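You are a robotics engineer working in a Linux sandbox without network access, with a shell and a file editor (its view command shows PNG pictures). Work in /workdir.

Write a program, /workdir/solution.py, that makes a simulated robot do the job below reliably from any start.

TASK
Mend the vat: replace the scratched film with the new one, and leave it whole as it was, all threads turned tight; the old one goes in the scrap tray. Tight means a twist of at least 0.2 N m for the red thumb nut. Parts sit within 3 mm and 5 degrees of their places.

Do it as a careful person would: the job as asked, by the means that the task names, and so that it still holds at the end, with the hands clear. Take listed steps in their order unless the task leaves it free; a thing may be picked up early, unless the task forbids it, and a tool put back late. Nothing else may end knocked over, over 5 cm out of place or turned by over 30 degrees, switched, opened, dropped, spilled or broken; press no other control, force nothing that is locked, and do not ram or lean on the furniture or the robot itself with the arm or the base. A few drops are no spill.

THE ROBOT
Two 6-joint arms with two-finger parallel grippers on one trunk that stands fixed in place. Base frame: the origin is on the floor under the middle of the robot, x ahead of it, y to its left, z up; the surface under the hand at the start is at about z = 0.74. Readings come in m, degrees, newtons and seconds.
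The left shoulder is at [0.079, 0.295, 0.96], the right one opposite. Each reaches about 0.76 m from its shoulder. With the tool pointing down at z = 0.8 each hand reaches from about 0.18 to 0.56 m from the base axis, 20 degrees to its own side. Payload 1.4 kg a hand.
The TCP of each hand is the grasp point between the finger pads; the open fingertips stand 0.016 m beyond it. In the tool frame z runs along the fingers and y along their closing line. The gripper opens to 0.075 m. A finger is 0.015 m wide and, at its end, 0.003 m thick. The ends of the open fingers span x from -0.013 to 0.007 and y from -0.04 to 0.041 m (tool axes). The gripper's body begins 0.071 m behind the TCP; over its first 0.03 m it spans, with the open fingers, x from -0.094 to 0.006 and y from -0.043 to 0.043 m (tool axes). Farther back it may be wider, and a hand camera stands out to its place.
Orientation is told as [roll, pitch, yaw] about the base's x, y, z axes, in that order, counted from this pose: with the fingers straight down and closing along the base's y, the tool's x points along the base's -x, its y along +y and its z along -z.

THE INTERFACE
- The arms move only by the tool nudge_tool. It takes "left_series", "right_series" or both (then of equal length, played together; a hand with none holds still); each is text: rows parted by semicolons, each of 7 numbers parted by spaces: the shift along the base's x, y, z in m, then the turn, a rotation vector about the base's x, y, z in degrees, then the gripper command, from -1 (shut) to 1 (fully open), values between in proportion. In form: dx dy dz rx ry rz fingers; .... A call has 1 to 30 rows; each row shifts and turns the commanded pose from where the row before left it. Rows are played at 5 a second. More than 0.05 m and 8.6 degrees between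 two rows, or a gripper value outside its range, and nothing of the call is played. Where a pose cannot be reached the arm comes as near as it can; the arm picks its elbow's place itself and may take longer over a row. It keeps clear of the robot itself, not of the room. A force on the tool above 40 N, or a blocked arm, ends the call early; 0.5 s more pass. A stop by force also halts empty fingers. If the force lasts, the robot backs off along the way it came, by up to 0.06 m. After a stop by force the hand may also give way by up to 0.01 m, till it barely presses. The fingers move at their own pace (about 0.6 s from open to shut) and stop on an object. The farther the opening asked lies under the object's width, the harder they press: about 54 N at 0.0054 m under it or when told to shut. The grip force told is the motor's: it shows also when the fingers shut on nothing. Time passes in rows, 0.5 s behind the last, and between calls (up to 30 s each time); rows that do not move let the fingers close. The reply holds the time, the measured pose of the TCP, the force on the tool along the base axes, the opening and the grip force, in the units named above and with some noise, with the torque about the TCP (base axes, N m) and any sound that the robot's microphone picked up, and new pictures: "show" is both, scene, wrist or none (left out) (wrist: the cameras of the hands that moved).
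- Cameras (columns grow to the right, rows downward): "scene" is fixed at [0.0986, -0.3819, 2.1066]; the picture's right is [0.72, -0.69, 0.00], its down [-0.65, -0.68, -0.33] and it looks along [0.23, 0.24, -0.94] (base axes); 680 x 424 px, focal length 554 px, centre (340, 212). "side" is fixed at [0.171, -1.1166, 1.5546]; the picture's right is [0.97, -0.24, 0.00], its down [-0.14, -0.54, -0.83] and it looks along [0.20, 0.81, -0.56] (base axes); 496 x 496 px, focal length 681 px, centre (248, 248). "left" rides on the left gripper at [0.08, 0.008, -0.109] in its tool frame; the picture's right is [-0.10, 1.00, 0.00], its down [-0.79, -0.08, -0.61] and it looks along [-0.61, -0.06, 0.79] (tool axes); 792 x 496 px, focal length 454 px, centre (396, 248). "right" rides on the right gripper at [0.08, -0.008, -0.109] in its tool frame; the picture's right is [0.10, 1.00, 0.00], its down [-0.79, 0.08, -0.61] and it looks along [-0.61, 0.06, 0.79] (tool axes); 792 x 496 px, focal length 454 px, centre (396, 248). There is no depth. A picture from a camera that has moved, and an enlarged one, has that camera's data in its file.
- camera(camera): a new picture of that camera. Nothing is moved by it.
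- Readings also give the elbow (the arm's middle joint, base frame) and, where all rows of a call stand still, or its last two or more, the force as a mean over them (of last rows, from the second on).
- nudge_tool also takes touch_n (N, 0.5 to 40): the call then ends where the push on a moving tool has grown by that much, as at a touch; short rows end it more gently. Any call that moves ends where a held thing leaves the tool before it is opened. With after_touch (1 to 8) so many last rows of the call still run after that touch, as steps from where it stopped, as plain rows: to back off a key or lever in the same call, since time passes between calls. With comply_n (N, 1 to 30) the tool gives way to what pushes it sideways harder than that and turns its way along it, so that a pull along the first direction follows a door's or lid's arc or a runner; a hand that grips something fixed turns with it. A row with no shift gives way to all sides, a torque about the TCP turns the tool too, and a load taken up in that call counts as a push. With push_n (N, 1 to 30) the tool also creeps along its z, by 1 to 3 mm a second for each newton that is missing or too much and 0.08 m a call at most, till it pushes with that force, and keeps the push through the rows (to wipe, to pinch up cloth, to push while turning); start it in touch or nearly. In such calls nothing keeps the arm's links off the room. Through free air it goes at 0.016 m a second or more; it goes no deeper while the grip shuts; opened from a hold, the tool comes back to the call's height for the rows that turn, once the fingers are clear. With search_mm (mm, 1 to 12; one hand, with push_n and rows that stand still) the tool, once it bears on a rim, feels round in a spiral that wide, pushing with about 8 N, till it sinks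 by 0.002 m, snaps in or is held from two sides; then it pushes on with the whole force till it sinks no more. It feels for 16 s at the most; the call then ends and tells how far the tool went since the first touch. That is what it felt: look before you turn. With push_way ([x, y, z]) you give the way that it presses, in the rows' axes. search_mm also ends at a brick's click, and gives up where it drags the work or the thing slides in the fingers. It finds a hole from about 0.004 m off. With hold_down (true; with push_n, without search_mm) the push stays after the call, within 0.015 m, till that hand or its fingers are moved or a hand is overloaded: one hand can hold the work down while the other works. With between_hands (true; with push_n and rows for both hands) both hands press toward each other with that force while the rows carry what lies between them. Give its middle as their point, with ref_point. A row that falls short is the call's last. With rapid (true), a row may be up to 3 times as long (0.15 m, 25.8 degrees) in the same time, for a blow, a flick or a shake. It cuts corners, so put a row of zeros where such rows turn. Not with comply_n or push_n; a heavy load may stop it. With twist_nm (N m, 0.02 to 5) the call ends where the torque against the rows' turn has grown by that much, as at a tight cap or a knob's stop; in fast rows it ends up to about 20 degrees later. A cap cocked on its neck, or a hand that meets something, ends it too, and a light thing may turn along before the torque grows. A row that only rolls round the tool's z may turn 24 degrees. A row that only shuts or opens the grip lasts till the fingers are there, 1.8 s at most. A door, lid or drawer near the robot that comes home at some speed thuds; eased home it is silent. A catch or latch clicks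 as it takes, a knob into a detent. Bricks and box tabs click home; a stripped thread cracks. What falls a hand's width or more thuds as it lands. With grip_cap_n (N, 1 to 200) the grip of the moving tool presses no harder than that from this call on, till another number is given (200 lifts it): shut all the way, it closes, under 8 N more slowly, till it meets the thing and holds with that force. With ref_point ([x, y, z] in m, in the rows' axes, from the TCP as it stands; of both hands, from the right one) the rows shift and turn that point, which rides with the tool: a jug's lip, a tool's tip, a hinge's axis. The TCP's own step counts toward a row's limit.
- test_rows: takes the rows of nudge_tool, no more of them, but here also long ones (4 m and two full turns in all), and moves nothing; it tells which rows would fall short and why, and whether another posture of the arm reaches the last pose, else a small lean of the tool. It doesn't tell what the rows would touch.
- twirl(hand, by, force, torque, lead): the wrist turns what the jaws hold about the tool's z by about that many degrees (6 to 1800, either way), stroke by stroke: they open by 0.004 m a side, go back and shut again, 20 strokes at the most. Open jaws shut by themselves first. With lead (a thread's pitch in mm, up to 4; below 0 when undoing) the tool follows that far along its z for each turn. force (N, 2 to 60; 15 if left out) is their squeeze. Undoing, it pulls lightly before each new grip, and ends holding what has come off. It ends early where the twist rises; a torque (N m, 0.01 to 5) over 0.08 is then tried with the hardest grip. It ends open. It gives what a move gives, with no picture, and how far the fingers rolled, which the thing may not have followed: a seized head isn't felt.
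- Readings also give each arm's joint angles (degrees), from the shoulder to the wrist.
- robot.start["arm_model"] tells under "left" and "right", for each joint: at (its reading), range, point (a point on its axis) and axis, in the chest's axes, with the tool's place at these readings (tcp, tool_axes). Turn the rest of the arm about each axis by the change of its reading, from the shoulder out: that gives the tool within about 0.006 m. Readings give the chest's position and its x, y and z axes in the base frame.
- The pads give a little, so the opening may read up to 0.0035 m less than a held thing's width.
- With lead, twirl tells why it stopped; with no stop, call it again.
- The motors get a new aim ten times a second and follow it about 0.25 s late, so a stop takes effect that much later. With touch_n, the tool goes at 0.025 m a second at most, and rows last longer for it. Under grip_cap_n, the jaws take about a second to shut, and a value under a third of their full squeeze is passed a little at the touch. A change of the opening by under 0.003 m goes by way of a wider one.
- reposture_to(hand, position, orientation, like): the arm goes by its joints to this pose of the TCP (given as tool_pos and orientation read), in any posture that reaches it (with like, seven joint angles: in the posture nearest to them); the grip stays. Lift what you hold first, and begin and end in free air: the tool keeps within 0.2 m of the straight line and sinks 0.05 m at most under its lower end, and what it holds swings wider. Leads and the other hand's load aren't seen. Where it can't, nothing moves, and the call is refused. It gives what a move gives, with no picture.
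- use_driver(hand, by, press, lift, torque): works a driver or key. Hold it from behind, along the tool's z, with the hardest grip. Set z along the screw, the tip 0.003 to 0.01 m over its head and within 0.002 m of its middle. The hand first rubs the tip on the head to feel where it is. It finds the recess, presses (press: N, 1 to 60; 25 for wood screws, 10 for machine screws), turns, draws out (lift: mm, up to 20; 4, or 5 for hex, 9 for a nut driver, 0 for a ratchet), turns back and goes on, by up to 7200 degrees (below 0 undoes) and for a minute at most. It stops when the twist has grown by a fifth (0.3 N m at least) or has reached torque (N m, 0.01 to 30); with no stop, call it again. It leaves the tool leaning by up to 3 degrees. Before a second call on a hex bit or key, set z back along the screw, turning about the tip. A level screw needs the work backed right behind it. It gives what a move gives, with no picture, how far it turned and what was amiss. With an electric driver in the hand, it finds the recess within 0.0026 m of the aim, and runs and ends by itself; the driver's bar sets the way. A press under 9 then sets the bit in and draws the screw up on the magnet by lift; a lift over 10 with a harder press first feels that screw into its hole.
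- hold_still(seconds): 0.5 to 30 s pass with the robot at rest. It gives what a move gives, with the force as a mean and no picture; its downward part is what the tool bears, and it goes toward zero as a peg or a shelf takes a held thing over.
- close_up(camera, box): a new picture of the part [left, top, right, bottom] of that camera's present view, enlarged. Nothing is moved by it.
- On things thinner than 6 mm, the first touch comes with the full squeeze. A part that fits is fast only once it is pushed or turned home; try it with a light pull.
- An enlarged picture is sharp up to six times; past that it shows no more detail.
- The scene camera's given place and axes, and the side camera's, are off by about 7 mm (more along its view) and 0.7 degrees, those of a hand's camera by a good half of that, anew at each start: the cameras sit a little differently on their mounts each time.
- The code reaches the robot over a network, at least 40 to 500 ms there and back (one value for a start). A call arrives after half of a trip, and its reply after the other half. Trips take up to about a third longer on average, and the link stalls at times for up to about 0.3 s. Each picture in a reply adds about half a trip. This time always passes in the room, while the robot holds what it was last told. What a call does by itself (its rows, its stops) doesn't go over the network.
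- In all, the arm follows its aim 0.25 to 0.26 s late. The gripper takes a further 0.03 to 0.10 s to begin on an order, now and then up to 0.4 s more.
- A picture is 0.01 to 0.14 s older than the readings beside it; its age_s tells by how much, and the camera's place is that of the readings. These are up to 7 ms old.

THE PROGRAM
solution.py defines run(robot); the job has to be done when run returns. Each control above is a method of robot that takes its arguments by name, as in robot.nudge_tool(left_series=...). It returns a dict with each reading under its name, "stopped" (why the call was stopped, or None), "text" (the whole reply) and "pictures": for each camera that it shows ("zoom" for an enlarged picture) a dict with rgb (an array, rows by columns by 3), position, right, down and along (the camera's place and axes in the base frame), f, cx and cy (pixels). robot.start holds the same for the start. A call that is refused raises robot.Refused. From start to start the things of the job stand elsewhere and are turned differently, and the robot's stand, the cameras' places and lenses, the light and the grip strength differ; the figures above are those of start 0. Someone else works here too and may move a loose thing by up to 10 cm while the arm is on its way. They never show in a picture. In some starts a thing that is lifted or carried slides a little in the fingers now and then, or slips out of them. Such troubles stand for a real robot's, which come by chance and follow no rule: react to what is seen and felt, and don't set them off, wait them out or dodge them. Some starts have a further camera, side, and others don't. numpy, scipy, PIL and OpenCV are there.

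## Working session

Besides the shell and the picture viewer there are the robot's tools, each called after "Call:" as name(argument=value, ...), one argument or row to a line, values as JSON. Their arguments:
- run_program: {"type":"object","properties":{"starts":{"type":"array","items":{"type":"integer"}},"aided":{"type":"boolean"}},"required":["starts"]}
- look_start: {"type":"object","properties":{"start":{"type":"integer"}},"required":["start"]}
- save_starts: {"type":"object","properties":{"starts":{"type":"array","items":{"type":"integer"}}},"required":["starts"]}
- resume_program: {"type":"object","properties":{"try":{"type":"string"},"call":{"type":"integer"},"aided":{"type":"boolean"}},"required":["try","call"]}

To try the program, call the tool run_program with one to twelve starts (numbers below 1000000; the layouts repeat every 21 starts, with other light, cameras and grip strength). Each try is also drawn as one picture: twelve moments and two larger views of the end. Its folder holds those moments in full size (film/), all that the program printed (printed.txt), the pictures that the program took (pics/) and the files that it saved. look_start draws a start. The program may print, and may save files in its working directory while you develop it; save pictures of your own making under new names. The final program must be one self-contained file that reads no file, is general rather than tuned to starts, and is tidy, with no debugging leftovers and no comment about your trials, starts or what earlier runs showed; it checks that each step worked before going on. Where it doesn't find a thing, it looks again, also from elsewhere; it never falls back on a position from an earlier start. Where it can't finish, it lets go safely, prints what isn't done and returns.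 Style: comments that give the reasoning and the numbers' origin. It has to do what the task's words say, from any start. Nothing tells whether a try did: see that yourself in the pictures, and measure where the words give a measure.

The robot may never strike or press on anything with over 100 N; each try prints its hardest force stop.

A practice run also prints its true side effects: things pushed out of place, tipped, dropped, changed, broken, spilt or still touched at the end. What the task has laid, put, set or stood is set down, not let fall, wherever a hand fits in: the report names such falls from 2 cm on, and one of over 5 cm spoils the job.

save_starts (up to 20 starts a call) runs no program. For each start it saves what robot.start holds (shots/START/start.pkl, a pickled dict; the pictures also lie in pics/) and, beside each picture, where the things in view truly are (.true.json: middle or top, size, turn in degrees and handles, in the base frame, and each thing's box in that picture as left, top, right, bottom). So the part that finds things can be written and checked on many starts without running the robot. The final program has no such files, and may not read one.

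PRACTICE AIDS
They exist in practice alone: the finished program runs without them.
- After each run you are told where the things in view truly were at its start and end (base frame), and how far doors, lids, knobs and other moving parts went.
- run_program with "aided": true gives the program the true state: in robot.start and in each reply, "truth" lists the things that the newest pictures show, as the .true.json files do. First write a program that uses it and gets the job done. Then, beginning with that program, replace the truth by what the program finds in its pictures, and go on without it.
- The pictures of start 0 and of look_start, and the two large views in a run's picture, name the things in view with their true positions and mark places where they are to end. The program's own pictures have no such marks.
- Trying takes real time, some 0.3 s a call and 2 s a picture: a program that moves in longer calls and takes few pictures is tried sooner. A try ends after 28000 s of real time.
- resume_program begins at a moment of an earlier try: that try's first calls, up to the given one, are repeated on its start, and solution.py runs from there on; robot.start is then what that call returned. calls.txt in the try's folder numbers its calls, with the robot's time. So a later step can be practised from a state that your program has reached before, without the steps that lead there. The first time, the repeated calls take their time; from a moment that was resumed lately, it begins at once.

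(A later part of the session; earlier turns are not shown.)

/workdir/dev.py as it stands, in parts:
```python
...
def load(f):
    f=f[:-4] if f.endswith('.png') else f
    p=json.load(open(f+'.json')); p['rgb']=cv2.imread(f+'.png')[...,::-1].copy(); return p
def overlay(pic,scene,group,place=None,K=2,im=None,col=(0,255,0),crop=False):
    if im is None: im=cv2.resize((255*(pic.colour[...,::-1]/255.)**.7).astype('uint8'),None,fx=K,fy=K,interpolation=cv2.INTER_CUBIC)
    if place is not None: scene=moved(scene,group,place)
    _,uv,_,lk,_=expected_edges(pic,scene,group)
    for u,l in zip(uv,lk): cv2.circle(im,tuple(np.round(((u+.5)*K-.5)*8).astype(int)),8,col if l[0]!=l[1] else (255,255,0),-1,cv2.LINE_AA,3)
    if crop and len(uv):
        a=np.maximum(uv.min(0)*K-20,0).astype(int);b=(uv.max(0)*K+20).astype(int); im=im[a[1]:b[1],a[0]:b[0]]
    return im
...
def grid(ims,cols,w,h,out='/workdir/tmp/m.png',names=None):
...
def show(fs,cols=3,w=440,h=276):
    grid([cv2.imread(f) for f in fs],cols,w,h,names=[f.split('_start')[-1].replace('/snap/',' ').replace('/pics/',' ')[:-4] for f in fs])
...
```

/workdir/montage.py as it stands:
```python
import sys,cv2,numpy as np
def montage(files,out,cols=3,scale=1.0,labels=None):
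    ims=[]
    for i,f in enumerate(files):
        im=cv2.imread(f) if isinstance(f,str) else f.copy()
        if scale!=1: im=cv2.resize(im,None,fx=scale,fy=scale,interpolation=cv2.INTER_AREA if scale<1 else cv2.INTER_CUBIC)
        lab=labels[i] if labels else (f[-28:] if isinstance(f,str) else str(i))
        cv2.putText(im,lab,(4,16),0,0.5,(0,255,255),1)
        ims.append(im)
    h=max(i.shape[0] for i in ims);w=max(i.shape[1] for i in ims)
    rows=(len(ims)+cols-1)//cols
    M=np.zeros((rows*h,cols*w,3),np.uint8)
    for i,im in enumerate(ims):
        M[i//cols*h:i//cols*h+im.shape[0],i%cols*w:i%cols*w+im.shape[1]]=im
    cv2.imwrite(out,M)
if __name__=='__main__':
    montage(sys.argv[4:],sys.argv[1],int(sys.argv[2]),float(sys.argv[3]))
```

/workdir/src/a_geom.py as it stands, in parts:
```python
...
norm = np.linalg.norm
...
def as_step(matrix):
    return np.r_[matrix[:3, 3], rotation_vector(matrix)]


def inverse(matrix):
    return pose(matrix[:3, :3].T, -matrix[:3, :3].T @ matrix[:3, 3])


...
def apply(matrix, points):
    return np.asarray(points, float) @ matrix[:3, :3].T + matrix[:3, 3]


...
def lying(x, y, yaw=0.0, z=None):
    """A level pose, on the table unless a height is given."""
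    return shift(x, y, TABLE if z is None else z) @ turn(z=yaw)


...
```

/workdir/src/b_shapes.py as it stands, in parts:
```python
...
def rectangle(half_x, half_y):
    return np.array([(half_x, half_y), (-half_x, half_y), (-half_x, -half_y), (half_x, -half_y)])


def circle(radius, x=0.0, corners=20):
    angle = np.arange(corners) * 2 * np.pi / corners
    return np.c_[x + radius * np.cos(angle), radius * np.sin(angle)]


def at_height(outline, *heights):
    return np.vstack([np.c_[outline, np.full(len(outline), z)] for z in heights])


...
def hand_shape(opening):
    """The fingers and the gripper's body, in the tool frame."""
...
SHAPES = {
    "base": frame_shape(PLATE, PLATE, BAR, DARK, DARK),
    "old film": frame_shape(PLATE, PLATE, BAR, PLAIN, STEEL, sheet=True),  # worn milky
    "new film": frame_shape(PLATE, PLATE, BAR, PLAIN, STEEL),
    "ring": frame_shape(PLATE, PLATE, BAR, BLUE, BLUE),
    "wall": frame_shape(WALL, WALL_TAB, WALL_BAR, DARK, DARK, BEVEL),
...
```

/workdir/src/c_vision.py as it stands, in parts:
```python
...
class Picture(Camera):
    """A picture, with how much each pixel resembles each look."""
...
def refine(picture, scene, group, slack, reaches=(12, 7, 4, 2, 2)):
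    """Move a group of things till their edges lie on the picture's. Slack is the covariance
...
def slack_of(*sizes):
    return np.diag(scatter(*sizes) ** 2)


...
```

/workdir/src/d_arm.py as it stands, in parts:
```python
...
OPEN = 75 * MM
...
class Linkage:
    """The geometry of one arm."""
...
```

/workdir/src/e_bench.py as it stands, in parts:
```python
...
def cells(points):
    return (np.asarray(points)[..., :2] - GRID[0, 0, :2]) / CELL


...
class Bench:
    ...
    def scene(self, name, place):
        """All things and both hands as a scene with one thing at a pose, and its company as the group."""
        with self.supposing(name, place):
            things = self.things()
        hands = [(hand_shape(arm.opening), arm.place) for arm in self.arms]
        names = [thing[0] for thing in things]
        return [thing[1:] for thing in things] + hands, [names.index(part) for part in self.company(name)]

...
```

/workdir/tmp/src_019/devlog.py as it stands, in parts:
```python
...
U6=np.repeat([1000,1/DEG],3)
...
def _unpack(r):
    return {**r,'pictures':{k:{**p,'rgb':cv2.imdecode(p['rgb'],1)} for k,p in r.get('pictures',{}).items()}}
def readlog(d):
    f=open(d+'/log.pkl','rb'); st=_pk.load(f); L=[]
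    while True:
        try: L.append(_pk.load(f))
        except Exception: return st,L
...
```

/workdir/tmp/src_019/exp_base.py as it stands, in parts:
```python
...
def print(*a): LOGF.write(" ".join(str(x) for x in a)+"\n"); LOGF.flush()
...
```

```bash
cd /workdir && sed -n '/^651 /,$p' runs/020_start35/out.txt | cut -c1-120 | head -30; for s in 26 27 28 29 32 33 36 39; do echo $s $(sed -n '/STEP 12/,/STEP 13/p' runs/020_start$s/out.txt | grep -E "nut at|pull" | awk '{ if ($1=="nut") printf "%s ",$0; else printf "pull %s; ",$5}') "|" $(sed -n '/STEP 12/,/STEP 13/p' runs/020_start$s/out.txt | grep -E "tighten" | tail -5 | sed 's/.*tz //; s/ o .*//'); done; grep -h "sound" runs/020_start*/out.txt | sed 's/.*sound/sound/' | cut -c1-80 | sort | uniq -c | head
```

```text
651 1194.7 r tighten miss [-0.1 1.1 1. 0.1 -0.2 2.1] F [0.3, 0.6, 1.2] tz 0.09 o 0.0255
652 1195.9 r tighten miss [ 0.4 0.6 0.7 -0.1 -0.3 2.1] F [-4.5, -3.9, -1.6] tz 0.07 o 0.0255
653 1197.1 r tighten miss [ 0.6 0.5 1.2 0. -0.3 2.3] F [1.0, 0.7, -0.3] tz 0.17 o 0.0255
654 1198.3 r tighten miss [ 0.4 0.7 0.9 -0.1 -0.2 2.2] F [-0.4, -2.5, -0.6] tz 0.1 o 0.0255
655 1199.5 r tighten miss [ 1.1 0.1 1.4 -0.1 -0.3 2.1] F [2.5, 2.3, -0.3] tz 0.11 o 0.0255
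656 1200.7 r tighten miss [ 0.8 0.2 1.1 -0.1 -0.3 2.1] F [0.9, -0.4, 1.4] tz 0.11 o 0.0255
657 1201.8 r tighten miss [ 0.9 0.1 1.1 -0.2 -0.3 2.1] F [0.0, 1.2, 0.1] tz 0.11 o 0.0255
658 1203.1 r tighten miss [ 0.3 0.6 1.5 -0.1 -0.3 2. ] F [2.8, 3.2, -0.6] tz 0.19 o 0.0255
659 1204.3 r tighten miss [ 0.8 0.1 0.9 -0.3 0. 2.2] F [-2.5, -2.9, -0.7] tz 0.13 o 0.0255
660 1205.5 r tighten miss [ 1.2 -0. 1.2 -0.2 -0.1 2. ] F [1.9, 1.6, 0.8] tz 0.16 o 0.0255
661 1206.8 r tighten miss [-0.2 0.7 0.8 -0.4 -0.1 2. ] F [-2.3, -2.3, 1.1] tz 0.16 o 0.0255
662 1208.0 r tighten miss [ 0.7 0.3 1.3 -0.3 -0.3 2. ] F [0.5, -1.0, 0.0] tz 0.12 o 0.0255
663 1209.2 r tighten miss [ 1.1 -0.2 1.4 -0.3 -0.3 2. ] F [0.3, 0.7, -1.2] tz 0.13 o 0.0255
664 1212.6 r open miss [ 2.3 1.8 1.4 0.2 -0.3 0.5] F [-1.2, -1.5, -0.3] tz 0.02 o 0.0357
!! 666 nudge_tool ['stopped:stopped in row 2 (right hand): the torque grew by the amount asked; the commanded pose is no
666 1215.3 r undone 0.44 miss [0. 0. 0. 0. 0. 0.] F [-1.0, -1.3, -1.3] tz -0.08 o 0.0255
667 1218.8 r open miss [ 0.8 1.2 1.5 0.3 -0.1 0.9] F [-3.1, -2.2, 0.1] tz -0.02 o 0.0357
669 1221.3 r tighten miss [ 0.1 1.5 1.9 0.3 -0.2 2.3] F [1.7, 1.7, 1.3] tz 0.13 o 0.0255
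670 1222.5 r tighten miss [ 0.3 1.2 1.6 0.2 -0.2 2.7] F [0.9, 0.7, 1.3] tz 0.16 o 0.0255
671 1223.7 r tighten miss [ 0.3 1.2 1.8 0.2 -0.3 2.6] F [2.0, 1.7, -0.3] tz 0.15 o 0.0255
672 1224.9 r tighten miss [ 0.5 0.8 1.6 0.1 -0.2 2.5] F [-0.6, -1.6, 0.3] tz 0.13 o 0.0255
673 1226.1 r tighten miss [ 0.5 0.9 1.7 0.1 -0.3 2.5] F [1.9, -0.2, 0.4] tz 0.18 o 0.0255
674 1227.3 r tighten miss [ 0.1 0.9 1.6 -0. -0.3 2.8] F [-0.2, -1.3, 0.1] tz 0.16 o 0.0255
675 1228.5 r tighten miss [-0.2 0.2 2.1 -0.1 -0.3 5.6] F [2.0, 1.0, -0.2] tz 0.65 o 0.0255
see 679 base 0.63 1064 [ 0.4 0.46 -0.16 0.01 -0.02 -0.6 ]
part 679 right nut 0.78 189 [ 0.42 -0.41 0.5 0.01 0. 0. ]
== STEP 14 put the vat back call 681 t 1237.2 real 2624
== STEP 15 check the result call 681 t 1237.2 real 2624
confirm 687 base 0.58 1208 [416.13 129.6 739.99] -93.1 2.0
confirm 688 tray 0.68 360 [ 378.17 -204.94 739.98] -69.4 0.6
26 nut at [-0.42 -0.07 9.39] pull 1.6; | 0.07 0.07 0.01 0.35 0.64
27 nut at [0.19 0.44 5.6 ] pull 0.4; | 0.07 0.1 0.09 0.24 0.71
28 nut at [-0.41 0.77 8.85] pull 1.0; | 0.08 0.09 0.08 0.27 0.74
29 nut at [0.09 0.07 6.53] pull 0.3; | 0.04 0.05 0.43
32 nut at [-2.06 -0.02 9.27] pull 0.4; | 0.06 0.01 0.06 0.18 0.54
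33 nut at [-0.14 -0.13 8.1 ] pull 0.7; | 0.07 0.06 -0.01 0.19 0.5
36 nut at [-1.3 1.02 9.26] pull 9.1; nut at [-1.97 -0.59 8.79] pull 0.3; | 0.08 0.06 0.05 0.08 0.58
39 nut at [-1.62 0.07 5.12] pull 0.6; | 0.05 0.07 0.05 0.04 0.62
```

```bash
cd /workdir && sed -n '/STEP 5/,$p' runs/020_start22/out.txt | grep -vE " open | undone " | cut -c1-260 | head -24; echo; sed -n '/STEP 5/,$p' runs/020_start31/out.txt | cut -c1-160 | head -24
```

```text
== STEP 5 take off the right nut call 160 t 277.6 real 608
see 165 base 0.6 769 [-0.66 -0.48 -0.02 0.02 0.01 -0.08]
settle 0 [-0.03 0.65 0.15 0.15 0.34 0.18] trim [0. 0. 0. 0. 0. 0.]
168 294.6 l took wall miss [-0. 0.6 0.3 0.1 0.3 0.2] F [-0.8, 0.6, 0.5] tz -0.05 o 0.0278
see 172 base 0.85 920 [ 1.38 0.65 0.19 0. -0.03 0.11]
part 172 right nut 0.74 187 [-0.08 -0.06 0.1 0.01 0. 0. ]
settle 0 [-0.78 -0.14 0.57 -0. 0.27 -0.11] trim [0. 0. 0. 0. 0. 0.]
214 397.7 r pull 6.3 miss [ 0.5 -3.1 -1.7 -0.3 -0. -0.2] F [-2.6, -2.1, 0.1] tz -0.05 o 0.0252
215 402.0 r moved right nut miss [-1.7 0.2 -0.8 0. 0.3 0.1] F [-0.8, -0.7, -0.3] tz 0.0 o 0.0252
217 404.0 r moved right nut miss [-1.4 -0.3 -2. 0. 0.4 0.1] F [-0.1, -0.3, 0.3] tz -0.01 o 0.0252
218 407.7 r moved right nut miss [ 0.7 0.3 -0.2 -0. -0.1 -0. ] F [0.2, -0.3, -0.2] tz 0.01 o 0.0252
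219 411.3 r moved right nut miss [ 0.4 -0.1 1. -0.2 0.1 -0. ] F [-2.4, -3.0, 0.0] tz -0.03 o 0.0252
see 224 right nut 0.77 190 [ 3.14 3.01 -0.01 -0. -0. 0. ]
!! 227 test_rows ['right hand would fall short:row 3 (row 3: the arm would meet the other arm; short by 0.039 m and 0.0 degrees; no clear posture reaches the last pose from here; it does with the tool turned by [-10.0, -11.0, -3.0] degrees about the base axes)
!! 228 test_rows ['right hand would fall short:row 3 (row 3: the arm would meet the other arm; short by 0.039 m and 0.0 degrees; no clear posture reaches the last pose from here; it does with the tool turned by [-3.0, -14.0, -3.0] degrees about the base axes)'
!! 229 test_rows ['right hand would fall short:row 3 (row 3: the arm would meet the other arm; short by 0.045 m and 0.0 degrees; no clear posture reaches the last pose from here; it does with the tool turned by [-14.0, -5.0, -3.0] degrees about the base axes)'
!! 230 test_rows ['right hand would fall short:row 4 (row 4: the arm would meet the other arm; short by 0.041 m and 0.0 degrees; no clear posture reaches the last pose from here; it does with the tool turned by [5.0, -14.0, -3.0] degrees about the base axes)']
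!! 231 test_rows ['right hand would fall short:row 4 (row 4: the arm would meet the other arm; short by 0.048 m and 0.0 degrees; no clear posture reaches the last pose from here; it does with the tool turned by [12.0, 8.0, 2.0] degrees about the base axes)']
!! 232 test_rows ['right hand would fall short:row 5 (row 5: the arm would meet the other arm; short by 0.047 m and 0.0 degrees; no clear posture reaches the last pose from here; it does with the tool turned by [11.0, -9.0, -3.0] degrees about the base axes)']
!! 233 test_rows ['right hand would fall short:row 5 (row 5: the arm would meet the other arm; short by 0.058 m and 0.0 degrees; no clear posture reaches the last pose from here; it does with the tool turned by [15.0, 1.0, 2.0] degrees about the base axes)']
!! 234 nudge_tool ['left hand out of reach, approached as far as the arm can:row 1 (row 1: the arm would meet the other arm; short by 0.003 m and 0.0 degrees)']
TROUBLE take off the right nut left hand out of reach, approached as far as the arm can
!! 236 nudge_tool ['left hand out of reach, approached as far as the arm can:row 1 (row 1: the arm would meet the other arm; short by 0.005 m and 0.0 degrees)']
TROUBLE take off the right nut left hand out of reach, approached as far as the arm can

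== STEP 5 take off the right nut call 161 t 334.6 real 683
see 166 base 0.64 777 [-0.39 0.53 0.05 0.02 -0.02 -0.11]
settle 0 [-0.44 0.06 0.46 0.25 0.01 -0.12] trim [0. 0. 0. 0. 0. 0.]
169 354.8 l took wall miss [-0.4 -0.1 0.6 0.2 0. -0.1] F [0.1, 0.3, 1.4] tz 0.02 o 0.0278
see 173 base 0.75 945 [ 0.04 -1.24 0.05 -0.02 0.01 -0.06]
part 173 right nut 0.73 188 [-0.07 -0.09 0.16 0.01 0. 0. ]
settle 0 [-0.94 1.16 18.98 0.28 -0.41 -0.03] trim [0. 0. 0. 0. 0. 0.]
TROUBLE take off the right nut something is in the way of the right hand
confirm 181 base 0.47 893 [436.69 1.61 740.09] -89.7 2.1
confirm 182 left nut 0.63 191 [317.55 46.47 740. ] -36.7 0.4
confirm 183 tray 0.59 274 [ 721.98 -145.53 740. ] -57.8 1.2
see 186 base 0.63 783 [-0.9 -1.74 -0.06 0.07 -0.02 -0.18]
settle 2 [-0.31 0.72 -0.44 -0.15 0.16 0.03] trim [-0.07 0. 0. 0. 0. -0.03]
191 399.7 l took wall miss [-0.3 0.3 -0.8 -0.1 0.1 -0. ] F [0.7, -1.0, 0.0] tz 0.02 o 0.0278
see 195 base 0.73 943 [ 0.22 0.65 -0.11 -0.05 0.01 0.43]
part 195 right nut 0.72 189 [-0.08 -0.14 0.16 0.01 0. 0. ]
settle 7 [-0.92 -0.89 3.86 0. 0.13 -0.04] trim [ 0. 1.5 0.84 -1.5 -0.23 0. ]
204 420.4 r open miss [ 8. -10.9 4.5 -1.9 -1.5 0. ] F [1.4, -2.6, 8.1] tz 0.09 o 0.0358
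TROUBLE take off the right nut the nut is not between the fingers
confirm 214 base 0.49 870 [438.71 5.56 740.09] -88.6 2.2
confirm 215 left nut 0.62 192 [317.46 46.46 740. ] -42.2 0.2
confirm 216 tray 0.63 329 [ 722.01 -145.53 740. ] -57.8 1.4
see 219 base 0.64 778 [-0.62 -1.42 0.22 0.03 -0.03 -0.26]
settle 6 [ 0.15 0.74 0.35 -0.07 0.09 0.11] trim [-0.08 0. -0.2 0.06 0. -0.13]
```

```bash
cd /workdir && grep -E "calib|mount|view" runs/020_start31/out.txt | cut -c1-200; sed -n '/STEP 5/,$p' runs/020_start31/out.txt | grep -E "settle|part|TROUBLE" | cut -c1-130 | tail -18; ls runs/020_start31/snap/*.jpg | tail -14; python3 -c "
exec(open('/workdir/dev.py').read())
show(sorted(glob.glob('runs/020_start31/snap/*right_nut_part.jpg'))[:3]+sorted(glob.glob('runs/020_start31/film/*'))[-3:],3,520,340)"
```

```text
mount left 0.9 [ 3.37 2.39 3.24 -0.02 -0. 0.08]
mount right 0.49 [2.67 3.42 4.91 0.04 0.05 0.35]
view 16 0.77 755 [-4.48 22.08 -5.08 1.1 0.98 0.32]
view 20 0.82 1008 [-0.6 -1.11 0.26 -0.1 0.04 -0.13]
view 24 0.8 910 [-0.16 0.68 -0.34 -0.77 0.61 -0.09]
view 28 0.74 917 [-0.97 1.54 -0.11 -0.79 0.78 0.04]
calib left 0.9 tilt 0.9 [-0. -0.64 0.23 -1.31 -1.48 -0.29 -0. -1.16 1.41 -8.54 -4.3 0. ] [ -0.91 -12. -0.48 0.11 0.05 0.35] [-0.9 0.24 -0.11]
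view 57 0.83 1091 [-1.94 -0.51 2.21 -1.02 0.46 -1.06]
view 61 0.81 980 [-0.88 -1.07 -0.25 0.43 -0.46 -0.27]
view 65 0.8 1096 [ 0.04 0.66 -0.63 0. 0.2 -0.08]
view 69 0.72 900 [-0.56 0.04 -0.36 -0.26 0.23 -0.23]
calib left 0.8 tilt 0.2 [-0. -0.5 0.62 -1.77 -1.09 -0.59 0. -1.03 1.26 -7.6 -4.87 0. ] [ 3.92 -13.78 -1.47 0.69 -0.2 1.33] [-0.38 0.04 0.41]
view 78 0.83 1038 [ 0.7 29.09 -0.54 2.02 -0.92 0.66]
view 82 0.76 928 [-7.37 -1.31 -0.95 0.48 -0.02 0.03]
view 86 0.81 1060 [ 0.18 0.5 1.66 -0.24 0.03 -0.11]
view 90 0.82 943 [ 2.45 0.25 0.13 0.22 0.11 -0.01]
calib right 1.6 tilt 0.2 [ 0. -0.77 1.2 1.83 0.7 1.27 -0. -1.39 1.82 -9.96 -3.84 -0. ] [ 21.84 -29.28 1.57 -0.2 -0.59 0.9 ] [ 3.92 -1.45 -1.68]
settle 7 [-0.92 -0.89 3.86 0. 0.13 -0.04] trim [ 0. 1.5 0.84 -1.5 -0.23 0. ]
TROUBLE take off the right nut the nut is not between the fingers
settle 6 [ 0.15 0.74 0.35 -0.07 0.09 0.11] trim [-0.08 0. -0.2 0.06 0. -0.13]
part 232 right nut 0.74 188 [-0.09 -0.23 0.14 0.01 -0. 0. ]
settle 9 [-1.82 -0.25 4.21 0.01 -0.09 0.14] trim [ 0. 1.5 1.5 -1.5 0. -0.34]
TROUBLE take off the right nut something is in the way of the right hand
settle 2 [-0.2 0.52 0.84 -0.07 0.17 0.07] trim [0. 0. 0. 0.05 0. 0. ]
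part 263 right nut 0.71 188 [ 0.01 -0.27 0.16 0.01 0. -0. ]
settle 9 [-5. -3.1 4.11 -0.61 1.03 -0.04] trim [ 0. 1.5 1.24 -1.5 0.75 0.42]
TROUBLE take off the right nut something is in the way of the right hand
settle 1 [ 0.54 -0.44 0.65 -0.06 -0.07 -0.05] trim [0. 0. 0. 0. 0. 0.]
part 294 right nut 0.72 186 [ 0.04 -0.31 0.12 0. 0. 0. ]
settle 9 [-5.13 -3.29 3.93 -0.48 0.99 0. ] trim [ 0. 1.5 1.22 -1.5 0.18 0.28]
TROUBLE take off the right nut something is in the way of the right hand
settle 2 [ 0.61 -0.25 0.29 -0.15 -0.32 0.08] trim [ 0. 0. 0. -0.31 0. 0. ]
part 326 right nut 0.7 187 [ 0.09 -0.32 0.13 0.01 0. 0. ]
settle 9 [-4.46 -2.66 4.11 -0.65 0.89 -0. ] trim [ 0.29 1.5 0.86 -1.5 0.25 0.19]
TROUBLE take off the right nut something is in the way of the right hand
runs/020_start31/snap/0195_base.jpg
runs/020_start31/snap/0195_right_nut_part.jpg
runs/020_start31/snap/0219_base.jpg
runs/020_start31/snap/0232_base.jpg
runs/020_start31/snap/0232_right_nut_part.jpg
runs/020_start31/snap/0254_base.jpg
runs/020_start31/snap/0263_base.jpg
runs/020_start31/snap/0263_right_nut_part.jpg
runs/020_start31/snap/0286_base.jpg
runs/020_start31/snap/0294_base.jpg
runs/020_start31/snap/0294_right_nut_part.jpg
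runs/020_start31/snap/0317_base.jpg
runs/020_start31/snap/0326_base.jpg
runs/020_start31/snap/0326_right_nut_part.jpg
```

View /workdir/tmp/m.png

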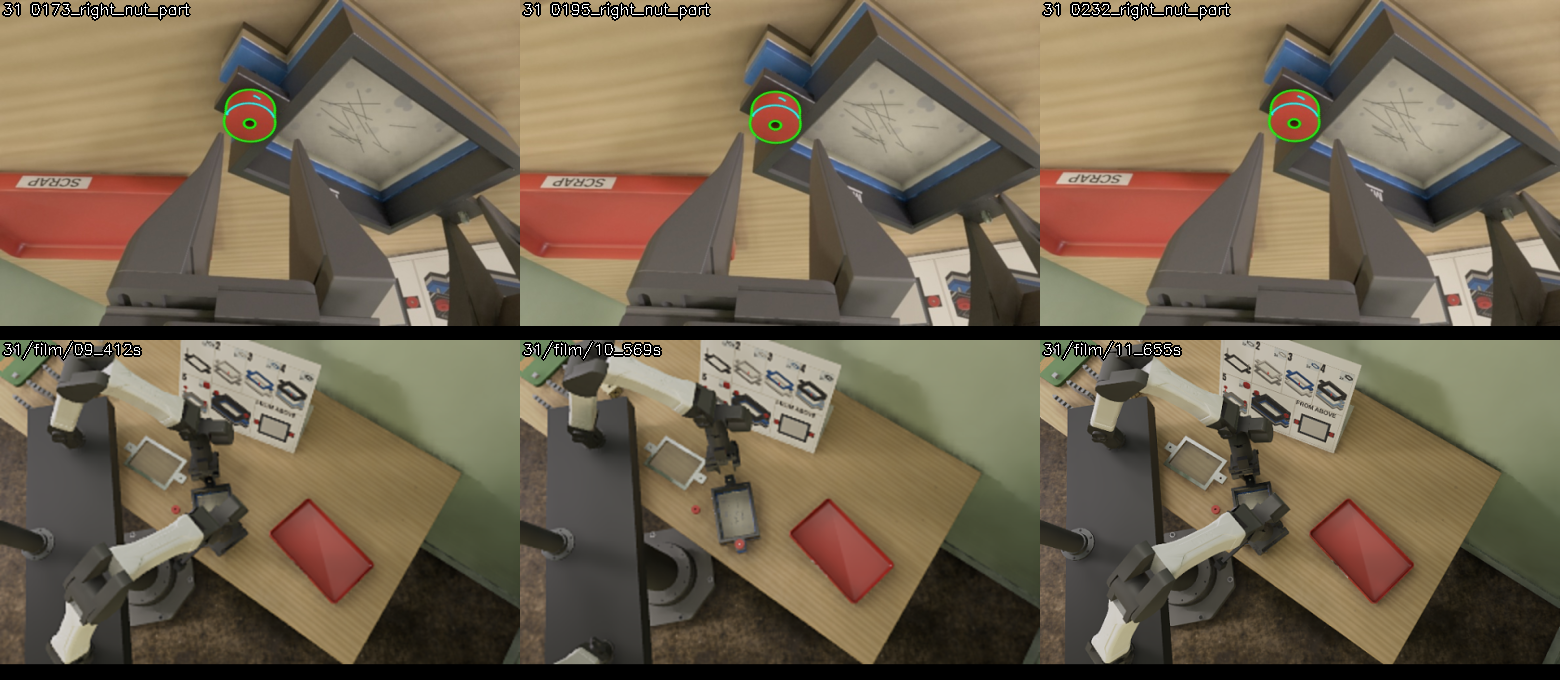

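```bash
cd /workdir && grep -h "^mount" runs/020_start*/out.txt | awk '{printf "%s ",$3}'; echo; sed -n '/STEP 5/,/STEP 6/p' runs/020_start26/out.txt | grep -vE " open | undone " | cut -c1-170 | sed 's/short by.*//' | tail -22 | cut -d' ' -f3- | uniq -c | head -16; echo; sed -n '/STEP 13/,$p' runs/020_start26/out.txt | cut -c1-170 | head -12; echo; sed -n '/STEP 6/,$p' runs/020_start34/out.txt | cut -c1-200 | head -8; sed -n '/STEP 8/,/STEP 9/p' runs/020_start26/out.txt | cut -c1-170 | head -24
```

```text
0.92 0.55 0.89 0.62 0.85 0.87 0.91 0.91 0.87 0.85 0.9 0.49 0.87 0.83 0.95 0.81 0.8 0.48 0.88 0.87 0.86 0.93 0.9 0.85 
      1 5 take off the right nut call 160 t 329.4 real 675
      1 base 0.62 727 [-1.12 -2.37 0.08 0.03 0.01 -0.35]
      1 [-0.02 -0.16 -0.82 -0.05 0.12 0.08] trim [0.05 0. 0. 0. 0. 0. ]
      1 l took wall miss [ 0.5 0.5 -0.8 -0. 0. 0. ] F [0.3, -0.9, -0.1] tz 0.08 o 0.0278
      1 base 0.64 917 [ 1.05 0.89 -0.4 -0.04 0.02 -0.04]
      1 right nut 0.76 188 [ 0.17 -0.31 0.11 0.01 0. -0. ]
      1 [-0.43 1.52 -0.78 0.01 -0.25 0.17] trim [ 0.19 0. 0. -0.09 0. 0. ]
      1 r pull 5.9 miss [ 1.1 -1.4 -2.1 -0.7 -0.5 0.1] F [0.0, -0.1, -0.8] tz -0.02 o 0.0258
      1 r moved right nut miss [-1.4 1.3 -1.1 0. 0.1 0.3] F [-1.0, -0.2, 0.1] tz 0.02 o 0.0255
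      1 r moved right nut miss [-1. 1.3 -0.9 -0. 0.3 0.3] F [-0.6, -0.3, -0.5] tz -0.05 o 0.0255
      1 r moved right nut miss [-1.1 0.3 -1.4 -0.1 0.1 0.2] F [-0.7, -0.8, 0.2] tz -0.02 o 0.0255
      1 r moved right nut miss [-1.6 0. 4.1 0. -0. 0.1] F [-0.3, -1.4, 0.7] tz 0.04 o 0.0255
      1 right nut 0.79 191 [ 5.53 -1.56 -0.02 0. -0. -0.03]
      1 off the right nut neither hand gets at the right nut
      1 base 0.66 676 [452.03 59.73 740.04] -89.8 0.5
      1 left nut 0.64 189 [466.97 237.94 740. ] -8.4 0.3

== STEP 13 screw the right nut tight call 513 t 1099.3 real 1944
TROUBLE screw the right nut tight neither hand gets at the right nut
confirm 518 base 0.63 838 [448.82 56.68 740.06] -90.4 1.9
confirm 519 right nut 0.52 193 [349.33 27.81 740. ] -10.9 0.4
TROUBLE screw the right nut tight neither hand gets at the right nut
confirm 520 base 0.63 844 [448.75 56.68 740.08] -90.4 1.9
confirm 521 right nut 0.54 193 [349.23 27.81 740. ] -10.8 0.7
TROUBLE screw the right nut tight neither hand gets at the right nut
confirm 522 base 0.62 820 [448.62 56.66 740.08] -90.3 1.9
confirm 523 right nut 0.53 193 [349.34 27.83 740. ] -10.8 0.4
TROUBLE screw the right nut tight neither hand gets at the right nut
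Traceback (most recent call last): File "solution.py", line 1932, in run job=Job(Logged(robot)); job.run() ~~~~~~~^^ File "solution.py", line 1405, in run if not self.per

== STEP 6 take off the wall call 227 t 462.5 real 1050
TROUBLE take off the wall no grip takes the wall to its place
confirm 234 base 0.26 520 [458.07 69.35 740.03] -110.0 0.4
confirm 236 base 0.61 535 [450.32 72.16 740.17] -110.1 1.0
confirm 237 left nut 0.69 193 [452.83 253.09 740. ] -6.4 0.3
confirm 238 right nut 0.59 195 [420.49 -72.53 740. ] 92.0 0.5
confirm 239 tray 0.82 360 [ 653.66 -109.89 740.01] -55.8 1.1
TROUBLE take off the wall no grip takes the wall to its place
== STEP 8 put the old film in the tray call 281 t 604.5 real 1193
confirm 284 tray 0.76 360 [ 666.34 -117.98 739.97] -22.7 2.0
see 289 base 0.35 429 [ 1.08 1.49 0.14 0.02 -0.03 -0.51]
settle 7 [ 0.75 0.89 1.12 0.18 -0.25 -0.16] trim [ 0. 0.74 -0.2 1.4 0. 0.05]
299 636.7 r took old film miss [ 1. -0.9 1.3 -0.2 -0.2 -0.1] F [-0.2, -0.9, 1.4] tz 0.04 o 0.011
300 640.3 r moved old film miss [ -4.6 -6.6 -10.6 -1.7 1. -0. ] F [-2.6, -4.4, -2.1] tz 0.02 o 0.011
301 646.2 r moved old film miss [-7. -0.8 -6.6 -0.4 1.9 -0. ] F [-1.4, -0.8, -1.3] tz -0.02 o 0.011
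load 303 old film 0.42 0.46 346 [-0.94 1.9 -1.34 0.7 0.71 -0.34]
see 303 tray 0.52 51 [ 0.51 -10.69 -0.02 -0. 0. -0.51]
304 652.4 r moved old film miss [-2.1 0.1 0.3 -0.1 0.7 0.2] F [-2.3, -0.6, -0.8] tz 0.0 o 0.011
see 309 old film 0.28 354 [ -9.35 -18.31 -0.19 -0.03 0.02 0.15]
TROUBLE put the old film in the tray the old film is not where it should be
rough 316 old film [(np.float64(0.53), np.int64(511), array([ 662., -136., 745.]), 0)]
inspect 324 old film 0.49 540.5 [ 662.77 -134.55 743.55] -23 0
confirm 327 base 0.62 630 [448.31 55.38 740.01] -90.0 0.8
confirm 328 ring 0.87 596 [436.92 479.91 740.02] -90.0 0.4
confirm 329 wall 0.84 491 [584.57 211.28 740.02] -74.8 0.5
confirm 330 left nut 0.63 189 [467.07 237.89 740. ] -8.4 0.1
confirm 331 right nut 0.57 195 [349.4 27.76 740. ] -10.9 0.2
== STEP 9 put on the new film call 331 t 700.9 real 1299
```

```bash
cd /workdir && cat > tmp/maps.py <<'E'
exec(open('/workdir/dev.py').read())
ims=[];names=[]
for d in sorted(glob.glob(f'runs/{sys.argv[1]}_start*')):
    f=sorted(glob.glob(d+'/ck0[1-8].pkl'))[-1]; ck=pickle.load(open(f,'rb')); b=ck['bench']
    im=np.dstack([b['table']*90]*3).astype('uint8'); im[b['clutter']>0]=(0,0,255)
    if b.get('tall') is not None: im[b['tall']>0]=(255,0,255)
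    for n,p in b['places'].items():
        for u in cells(apply(p,SHAPES[n].edges[:,:3])): im[int(u[1]),int(u[0])]=(255,255,255)
    st,L=readlog(d)
    for r in [st]+[x[3] for x in L[:60]]:
        for t in r.get('truth',[]):
            if 'leaflet' in t['name']:
                P=lying(*t['centre'][:2],t['yaw']); s=np.array(t['size'])/2
                cv2.polylines(im,[cells(apply(P,at_height(rectangle(*s[:2]),0))).astype('int32')],True,(0,255,0)); sz=t['size']
    for y in(.3,-.3): cv2.circle(im,tuple(cells((.06,y)).astype(int)),3,(0,255,255),-1)
    ims.append(np.ascontiguousarray(im.transpose(1,0,2)[::-1,::-1])); names.append(d[-2:])
print(sz); grid(ims,4,390,270,names=names)
E
python3 tmp/maps.py 020 | head
```

```text
[0.42, 0.193, 0.265]
```

View /workdir/tmp/m.png

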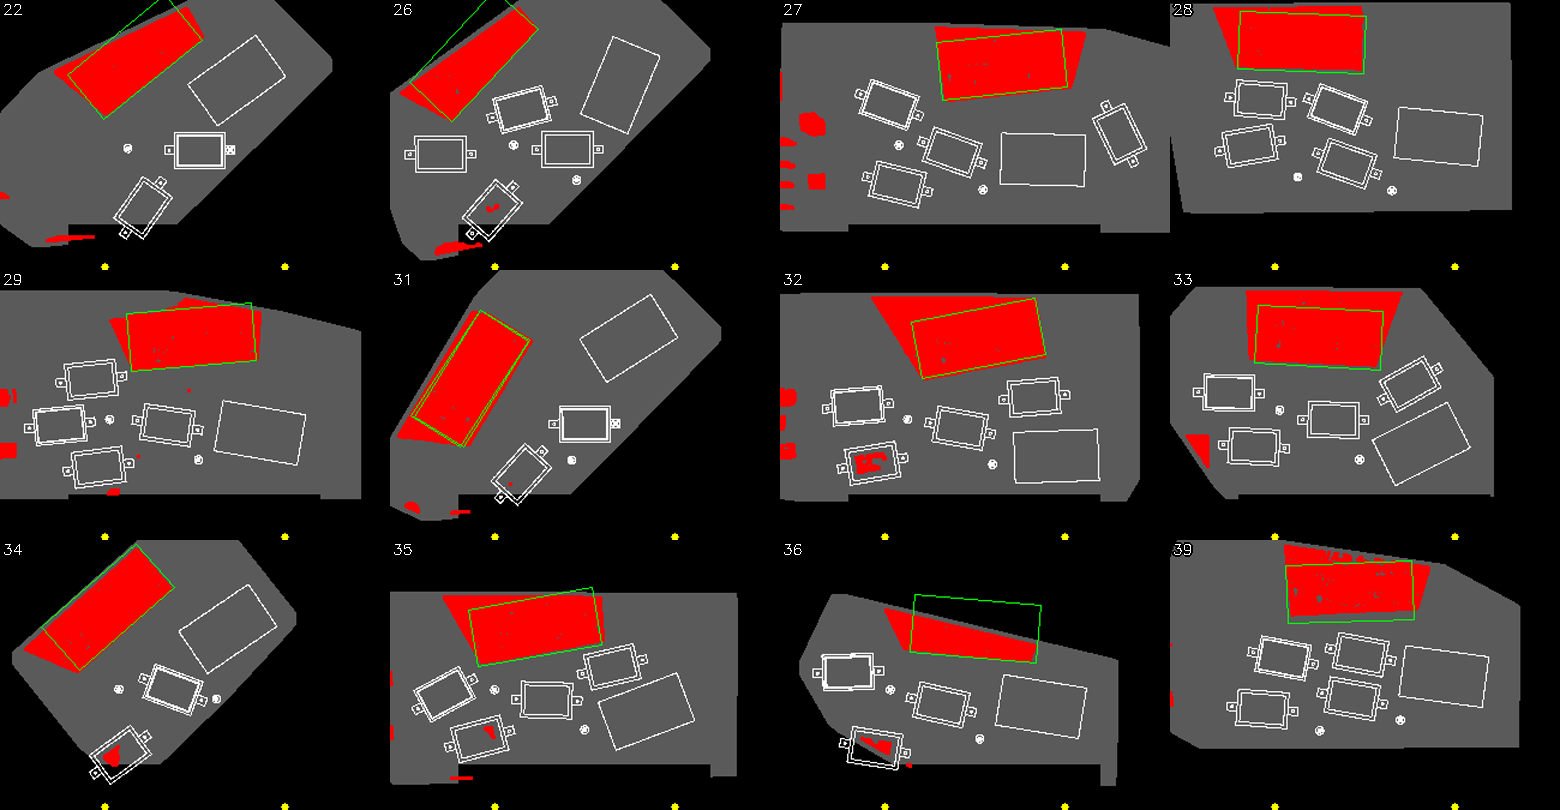

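```bash
cd /workdir
python3 -c "
exec(open('/workdir/dev.py').read())
ims=[]
for s in (36,34):
    d=f'runs/020_start{s}'; f=sorted(glob.glob(d+'/pics/*scene.png'))[1]; p=Picture(load(f)); im=cv2.imread(f); ims.append(im); m=im.copy(); m[p.wood]=(0,200,0); ims.append(m)
for s in (31,34):
    d=f'runs/020_start{s}'; st=_unpack(readlog(d)[0]); a=Linkage(st,'right'); p=Picture(st['pictures']['right']); sc=[(hand_shape(OPEN), a.tool)]
    fit=refine(p,sc,[0], slack_of(6, 6, 0.4, 0.4), (40, 25, 15, 8, 4, 2, 2)); ims.append(overlay(p,sc,[0],fit.place,K=1))
grid(ims,2,640,400)"
```

```text
(no output)
```

View /workdir/tmp/m.png

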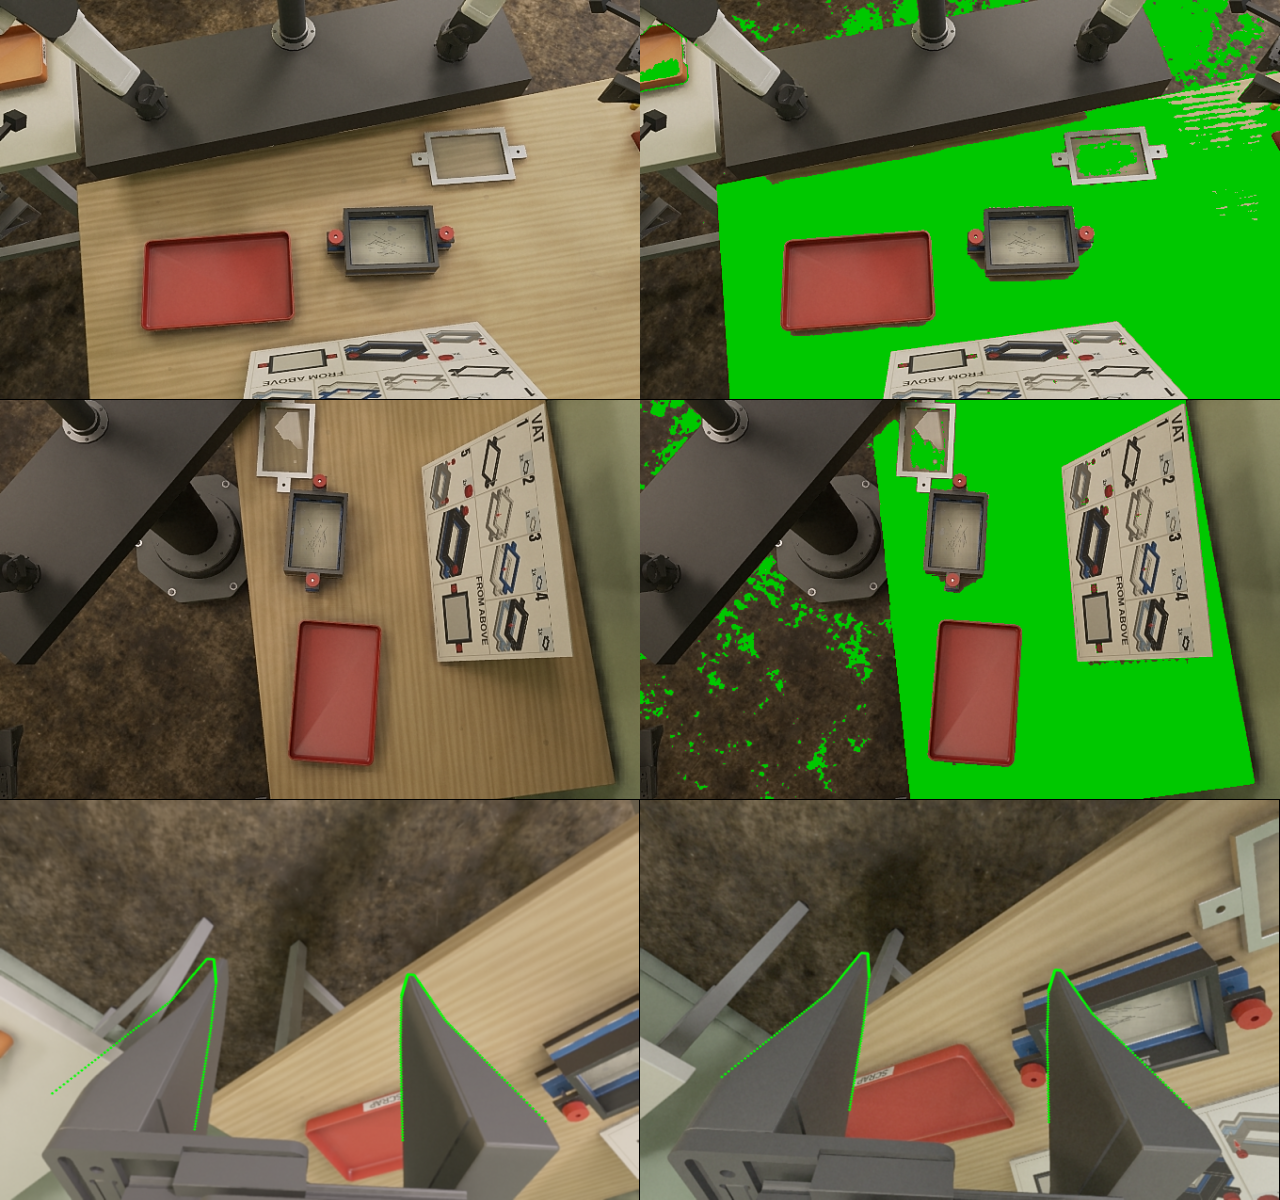

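```bash
cd /workdir && cat > tmp/mnt.py <<'E'
exec(open('/workdir/dev.py').read())
for d in sorted(glob.glob('runs/020_start*')):
    st,L=readlog(d); st=_unpack(st); L={x[0]:x for x in L}
    for side in('left','right'):
        a=Linkage(st,side); p0=Picture(st['pictures'][side]); sc=[(hand_shape(OPEN), a.tool)]
        ps=[p0]+[Picture(_unpack(L[n][3])['pictures'][side]) for n in [int(f.split('/')[-1][:4]) for f in sorted(glob.glob(d+'/snap/*view.jpg'))] if side in L[n][3]['pictures']]
        R=[]
        for p in ps:
            p.place=p0.place; fit=refine(p,sc,[0], slack_of(6, 6, 0.4, 0.4), (40, 25, 15, 8, 4, 2, 2)); R.append(np.r_[fit.merit,as_step(inverse(fit.place)@a.tool)*U6])
        R=np.array(R); b=R[R[:,0].argmax()]
        print(d[-2:],side[0],R[:,0],'dev',norm(R[:,1:4]-b[1:4],axis=1).round(1))
E
python3 tmp/mnt.py | head -30
cat > tmp/merits.py <<'E'
import glob,re,sys,collections
M=collections.defaultdict(list)
for d in sorted(glob.glob(f'runs/{sys.argv[1]}_start*')):
    step='';bad=False
    for l in open(d+'/out.txt'):
        m=re.match(r'== STEP (\d+)',l)
        if m: step=int(m[1]); bad=False
        m=re.match(r'(see|part|load|confirm|view) (\d+) ?([a-z ]*) ([\d.]+) ',l)
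        if m and not bad: M[(m[1],m[3],step if m[3]=='base' else 0)].append((float(m[4]),d.split('start')[1],m[2]))
        bad|=l.startswith('TROUBLE')
for k,v in sorted(M.items()):
    v.sort()
    if v[0][0]<float(sys.argv[2]): print(*k,'n',len(v),'med',v[len(v)//2][0],' '.join('%s(%s:%s)'%x for x in v[:3]))
E
python3 tmp/merits.py 020 0.55 | head -30
```

```text
22 l [0.84 0.77 0.56 0.72 0.61 0.65 0.62 0.58 0.57] dev [0.  0.1 0.  0.2 0.1 0.1 0.1 0.2 0.1]
22 r [0.5  0.63 0.6  0.62 0.57] dev [0.1 0.  0.3 0.1 0.1]
26 l [0.81 0.69 0.59 0.5  0.64 0.62 0.66 0.55 0.59] dev [0.  0.1 0.1 0.1 0.1 1.  1.  1.  1. ]
26 r [0.57 0.67 0.76 0.61 0.56] dev [0.1 0.1 0.  0.2 0.1]
27 l [0.77 0.68 0.51 0.6  0.63 0.64 0.49 0.57 0.55] dev [0.  0.1 0.2 0.1 0.1 0.9 1.  1.  0.8]
27 r [0.79 0.72 0.66 0.74 0.6 ] dev [0.  0.  0.  0.1 0.1]
28 l [0.83 0.57 0.67 0.52 0.26 0.6  0.52 0.57 0.45] dev [ 0.   0.1  0.1  0.2 13.9  0.9  1.1  0.9  0.9]
28 r [0.83 0.84 0.65 0.74 0.64] dev [0.  0.  0.1 0.1 0.1]
29 l [0.79 0.8  0.57 0.62 0.58 0.59 0.53 0.56 0.64] dev [0.  0.  0.1 0.1 0.2 1.5 1.6 1.5 1.5]
29 r [0.77 0.71 0.74 0.66 0.6 ] dev [0.  0.2 0.1 0.1 0.1]
31 l [0.82 0.8  0.65 0.8  0.59 0.69 0.6  0.63 0.57] dev [0.  0.  0.2 0.  0.2 0.6 0.7 0.6 0.6]
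31 r [0.45 0.65 0.53 0.6  0.56] dev [10.6  0.   0.2  0.1  0.1]
32 l [0.79 0.73 0.56 0.59 0.58 0.61 0.59 0.55 0.73] dev [0.  0.1 0.1 0.1 0.1 0.1 0.2 0.2 0.1]
32 r [0.75 0.75 0.62 0.66 0.65] dev [0.  0.  0.1 0.1 0.1]
33 l [0.86 0.6  0.42 0.57 0.6  0.58 0.6  0.52 0.54] dev [0.  0.1 6.2 0.1 0.  0.7 0.8 0.7 0.8]
33 r [0.73 0.67 0.82 0.58 0.6 ] dev [0.1 0.  0.  0.1 0.1]
34 l [0.73 0.72 0.64 0.7  0.45 0.65 0.51 0.57 0.43] dev [0.  0.1 0.1 0.1 0.1 0.2 0.4 0.3 0.1]
34 r [0.44 0.78 0.79 0.71 0.62] dev [0.  0.  0.  0.1 0.2]
35 l [0.8  0.71 0.55 0.51 0.63 0.58 0.56 0.49 0.6 ] dev [0.  0.  0.  0.1 0.1 0.1 0.1 0.1 0.1]
35 r [0.79 0.71 0.78 0.63 0.79] dev [0.  0.  0.1 0.1 0.1]
36 l [0.78 0.59 0.52 0.51 0.69 0.55 0.5  0.53 0.68] dev [0.  0.  0.1 0.1 0.1 0.1 0.1 0.1 0.1]
36 r [0.85 0.74 0.64 0.74 0.69] dev [0.  2.  0.1 0.  0.1]
39 l [0.82 0.75 0.54 0.6  0.61 0.62 0.63 0.6  0.62] dev [0.  0.1 0.1 0.2 0.1 0.3 0.4 0.3 0.4]
39 r [0.78 0.75 0.62 0.66 0.6 ] dev [0.  0.  0.1 0.  0.2]
confirm base 0 n 45 med 0.66 0.04(36:32) 0.05(36:67) 0.1(29:8)
confirm base 2 n 27 med 0.68 0.16(36:112) 0.19(36:113) 0.43(36:109)
confirm base 3 n 30 med 0.64 0.07(36:181) 0.08(36:132) 0.19(36:133)
confirm new film 0 n 12 med 0.77 0.49(36:25) 0.51(29:25) 0.64(31:10)
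load left nut 0 n 10 med 0.55 0.24(29:466) 0.3(28:468) 0.35(27:458)
load new film 0 n 20 med 0.63 0.52(33:314) 0.55(33:323) 0.57(39:333)
load old film 0 n 9 med 0.64 0.42(26:303) 0.42(35:275) 0.57(29:310)
load right nut 0 n 11 med 0.41 0.31(27:586) 0.32(27:576) 0.33(36:729)
load wall 0 n 18 med 0.76 0.39(26:399) 0.7(27:268) 0.7(28:427)
see base 1 n 20 med 0.71 0.3(27:50) 0.53(31:49) 0.56(27:38)
see base 5 n 24 med 0.71 0.54(36:284) 0.58(27:187) 0.59(34:165)
see base 6 n 9 med 0.58 0.51(27:259) 0.57(26:244) 0.57(35:222)
see base 8 n 9 med 0.69 0.35(26:289) 0.59(36:480) 0.63(35:266)
see base 9 n 28 med 0.58 0.38(35:351) 0.44(39:333) 0.46(39:343)
see base 10 n 21 med 0.64 0.51(35:380) 0.53(39:372) 0.59(26:384)
see base 11 n 19 med 0.67 0.48(26:411) 0.52(28:427) 0.56(29:428)
see base 12 n 28 med 0.54 0.4(29:466) 0.4(36:591) 0.43(26:437)
see base 13 n 20 med 0.35 0.23(36:729) 0.27(33:528) 0.31(29:526)
see old film 0 n 9 med 0.67 0.28(26:309) 0.46(27:323) 0.51(35:281)
see ring 0 n 18 med 0.73 0.36(27:298) 0.36(27:362) 0.51(26:362)
see tray 0 n 9 med 0.52 0.21(29:310) 0.35(32:295) 0.37(27:317)
see wall 0 n 18 med 0.57 0.38(35:397) 0.42(35:238) 0.48(27:274)
view  0 n 144 med 0.83 0.5(27:102) 0.62(29:100) 0.62(34:28)
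```

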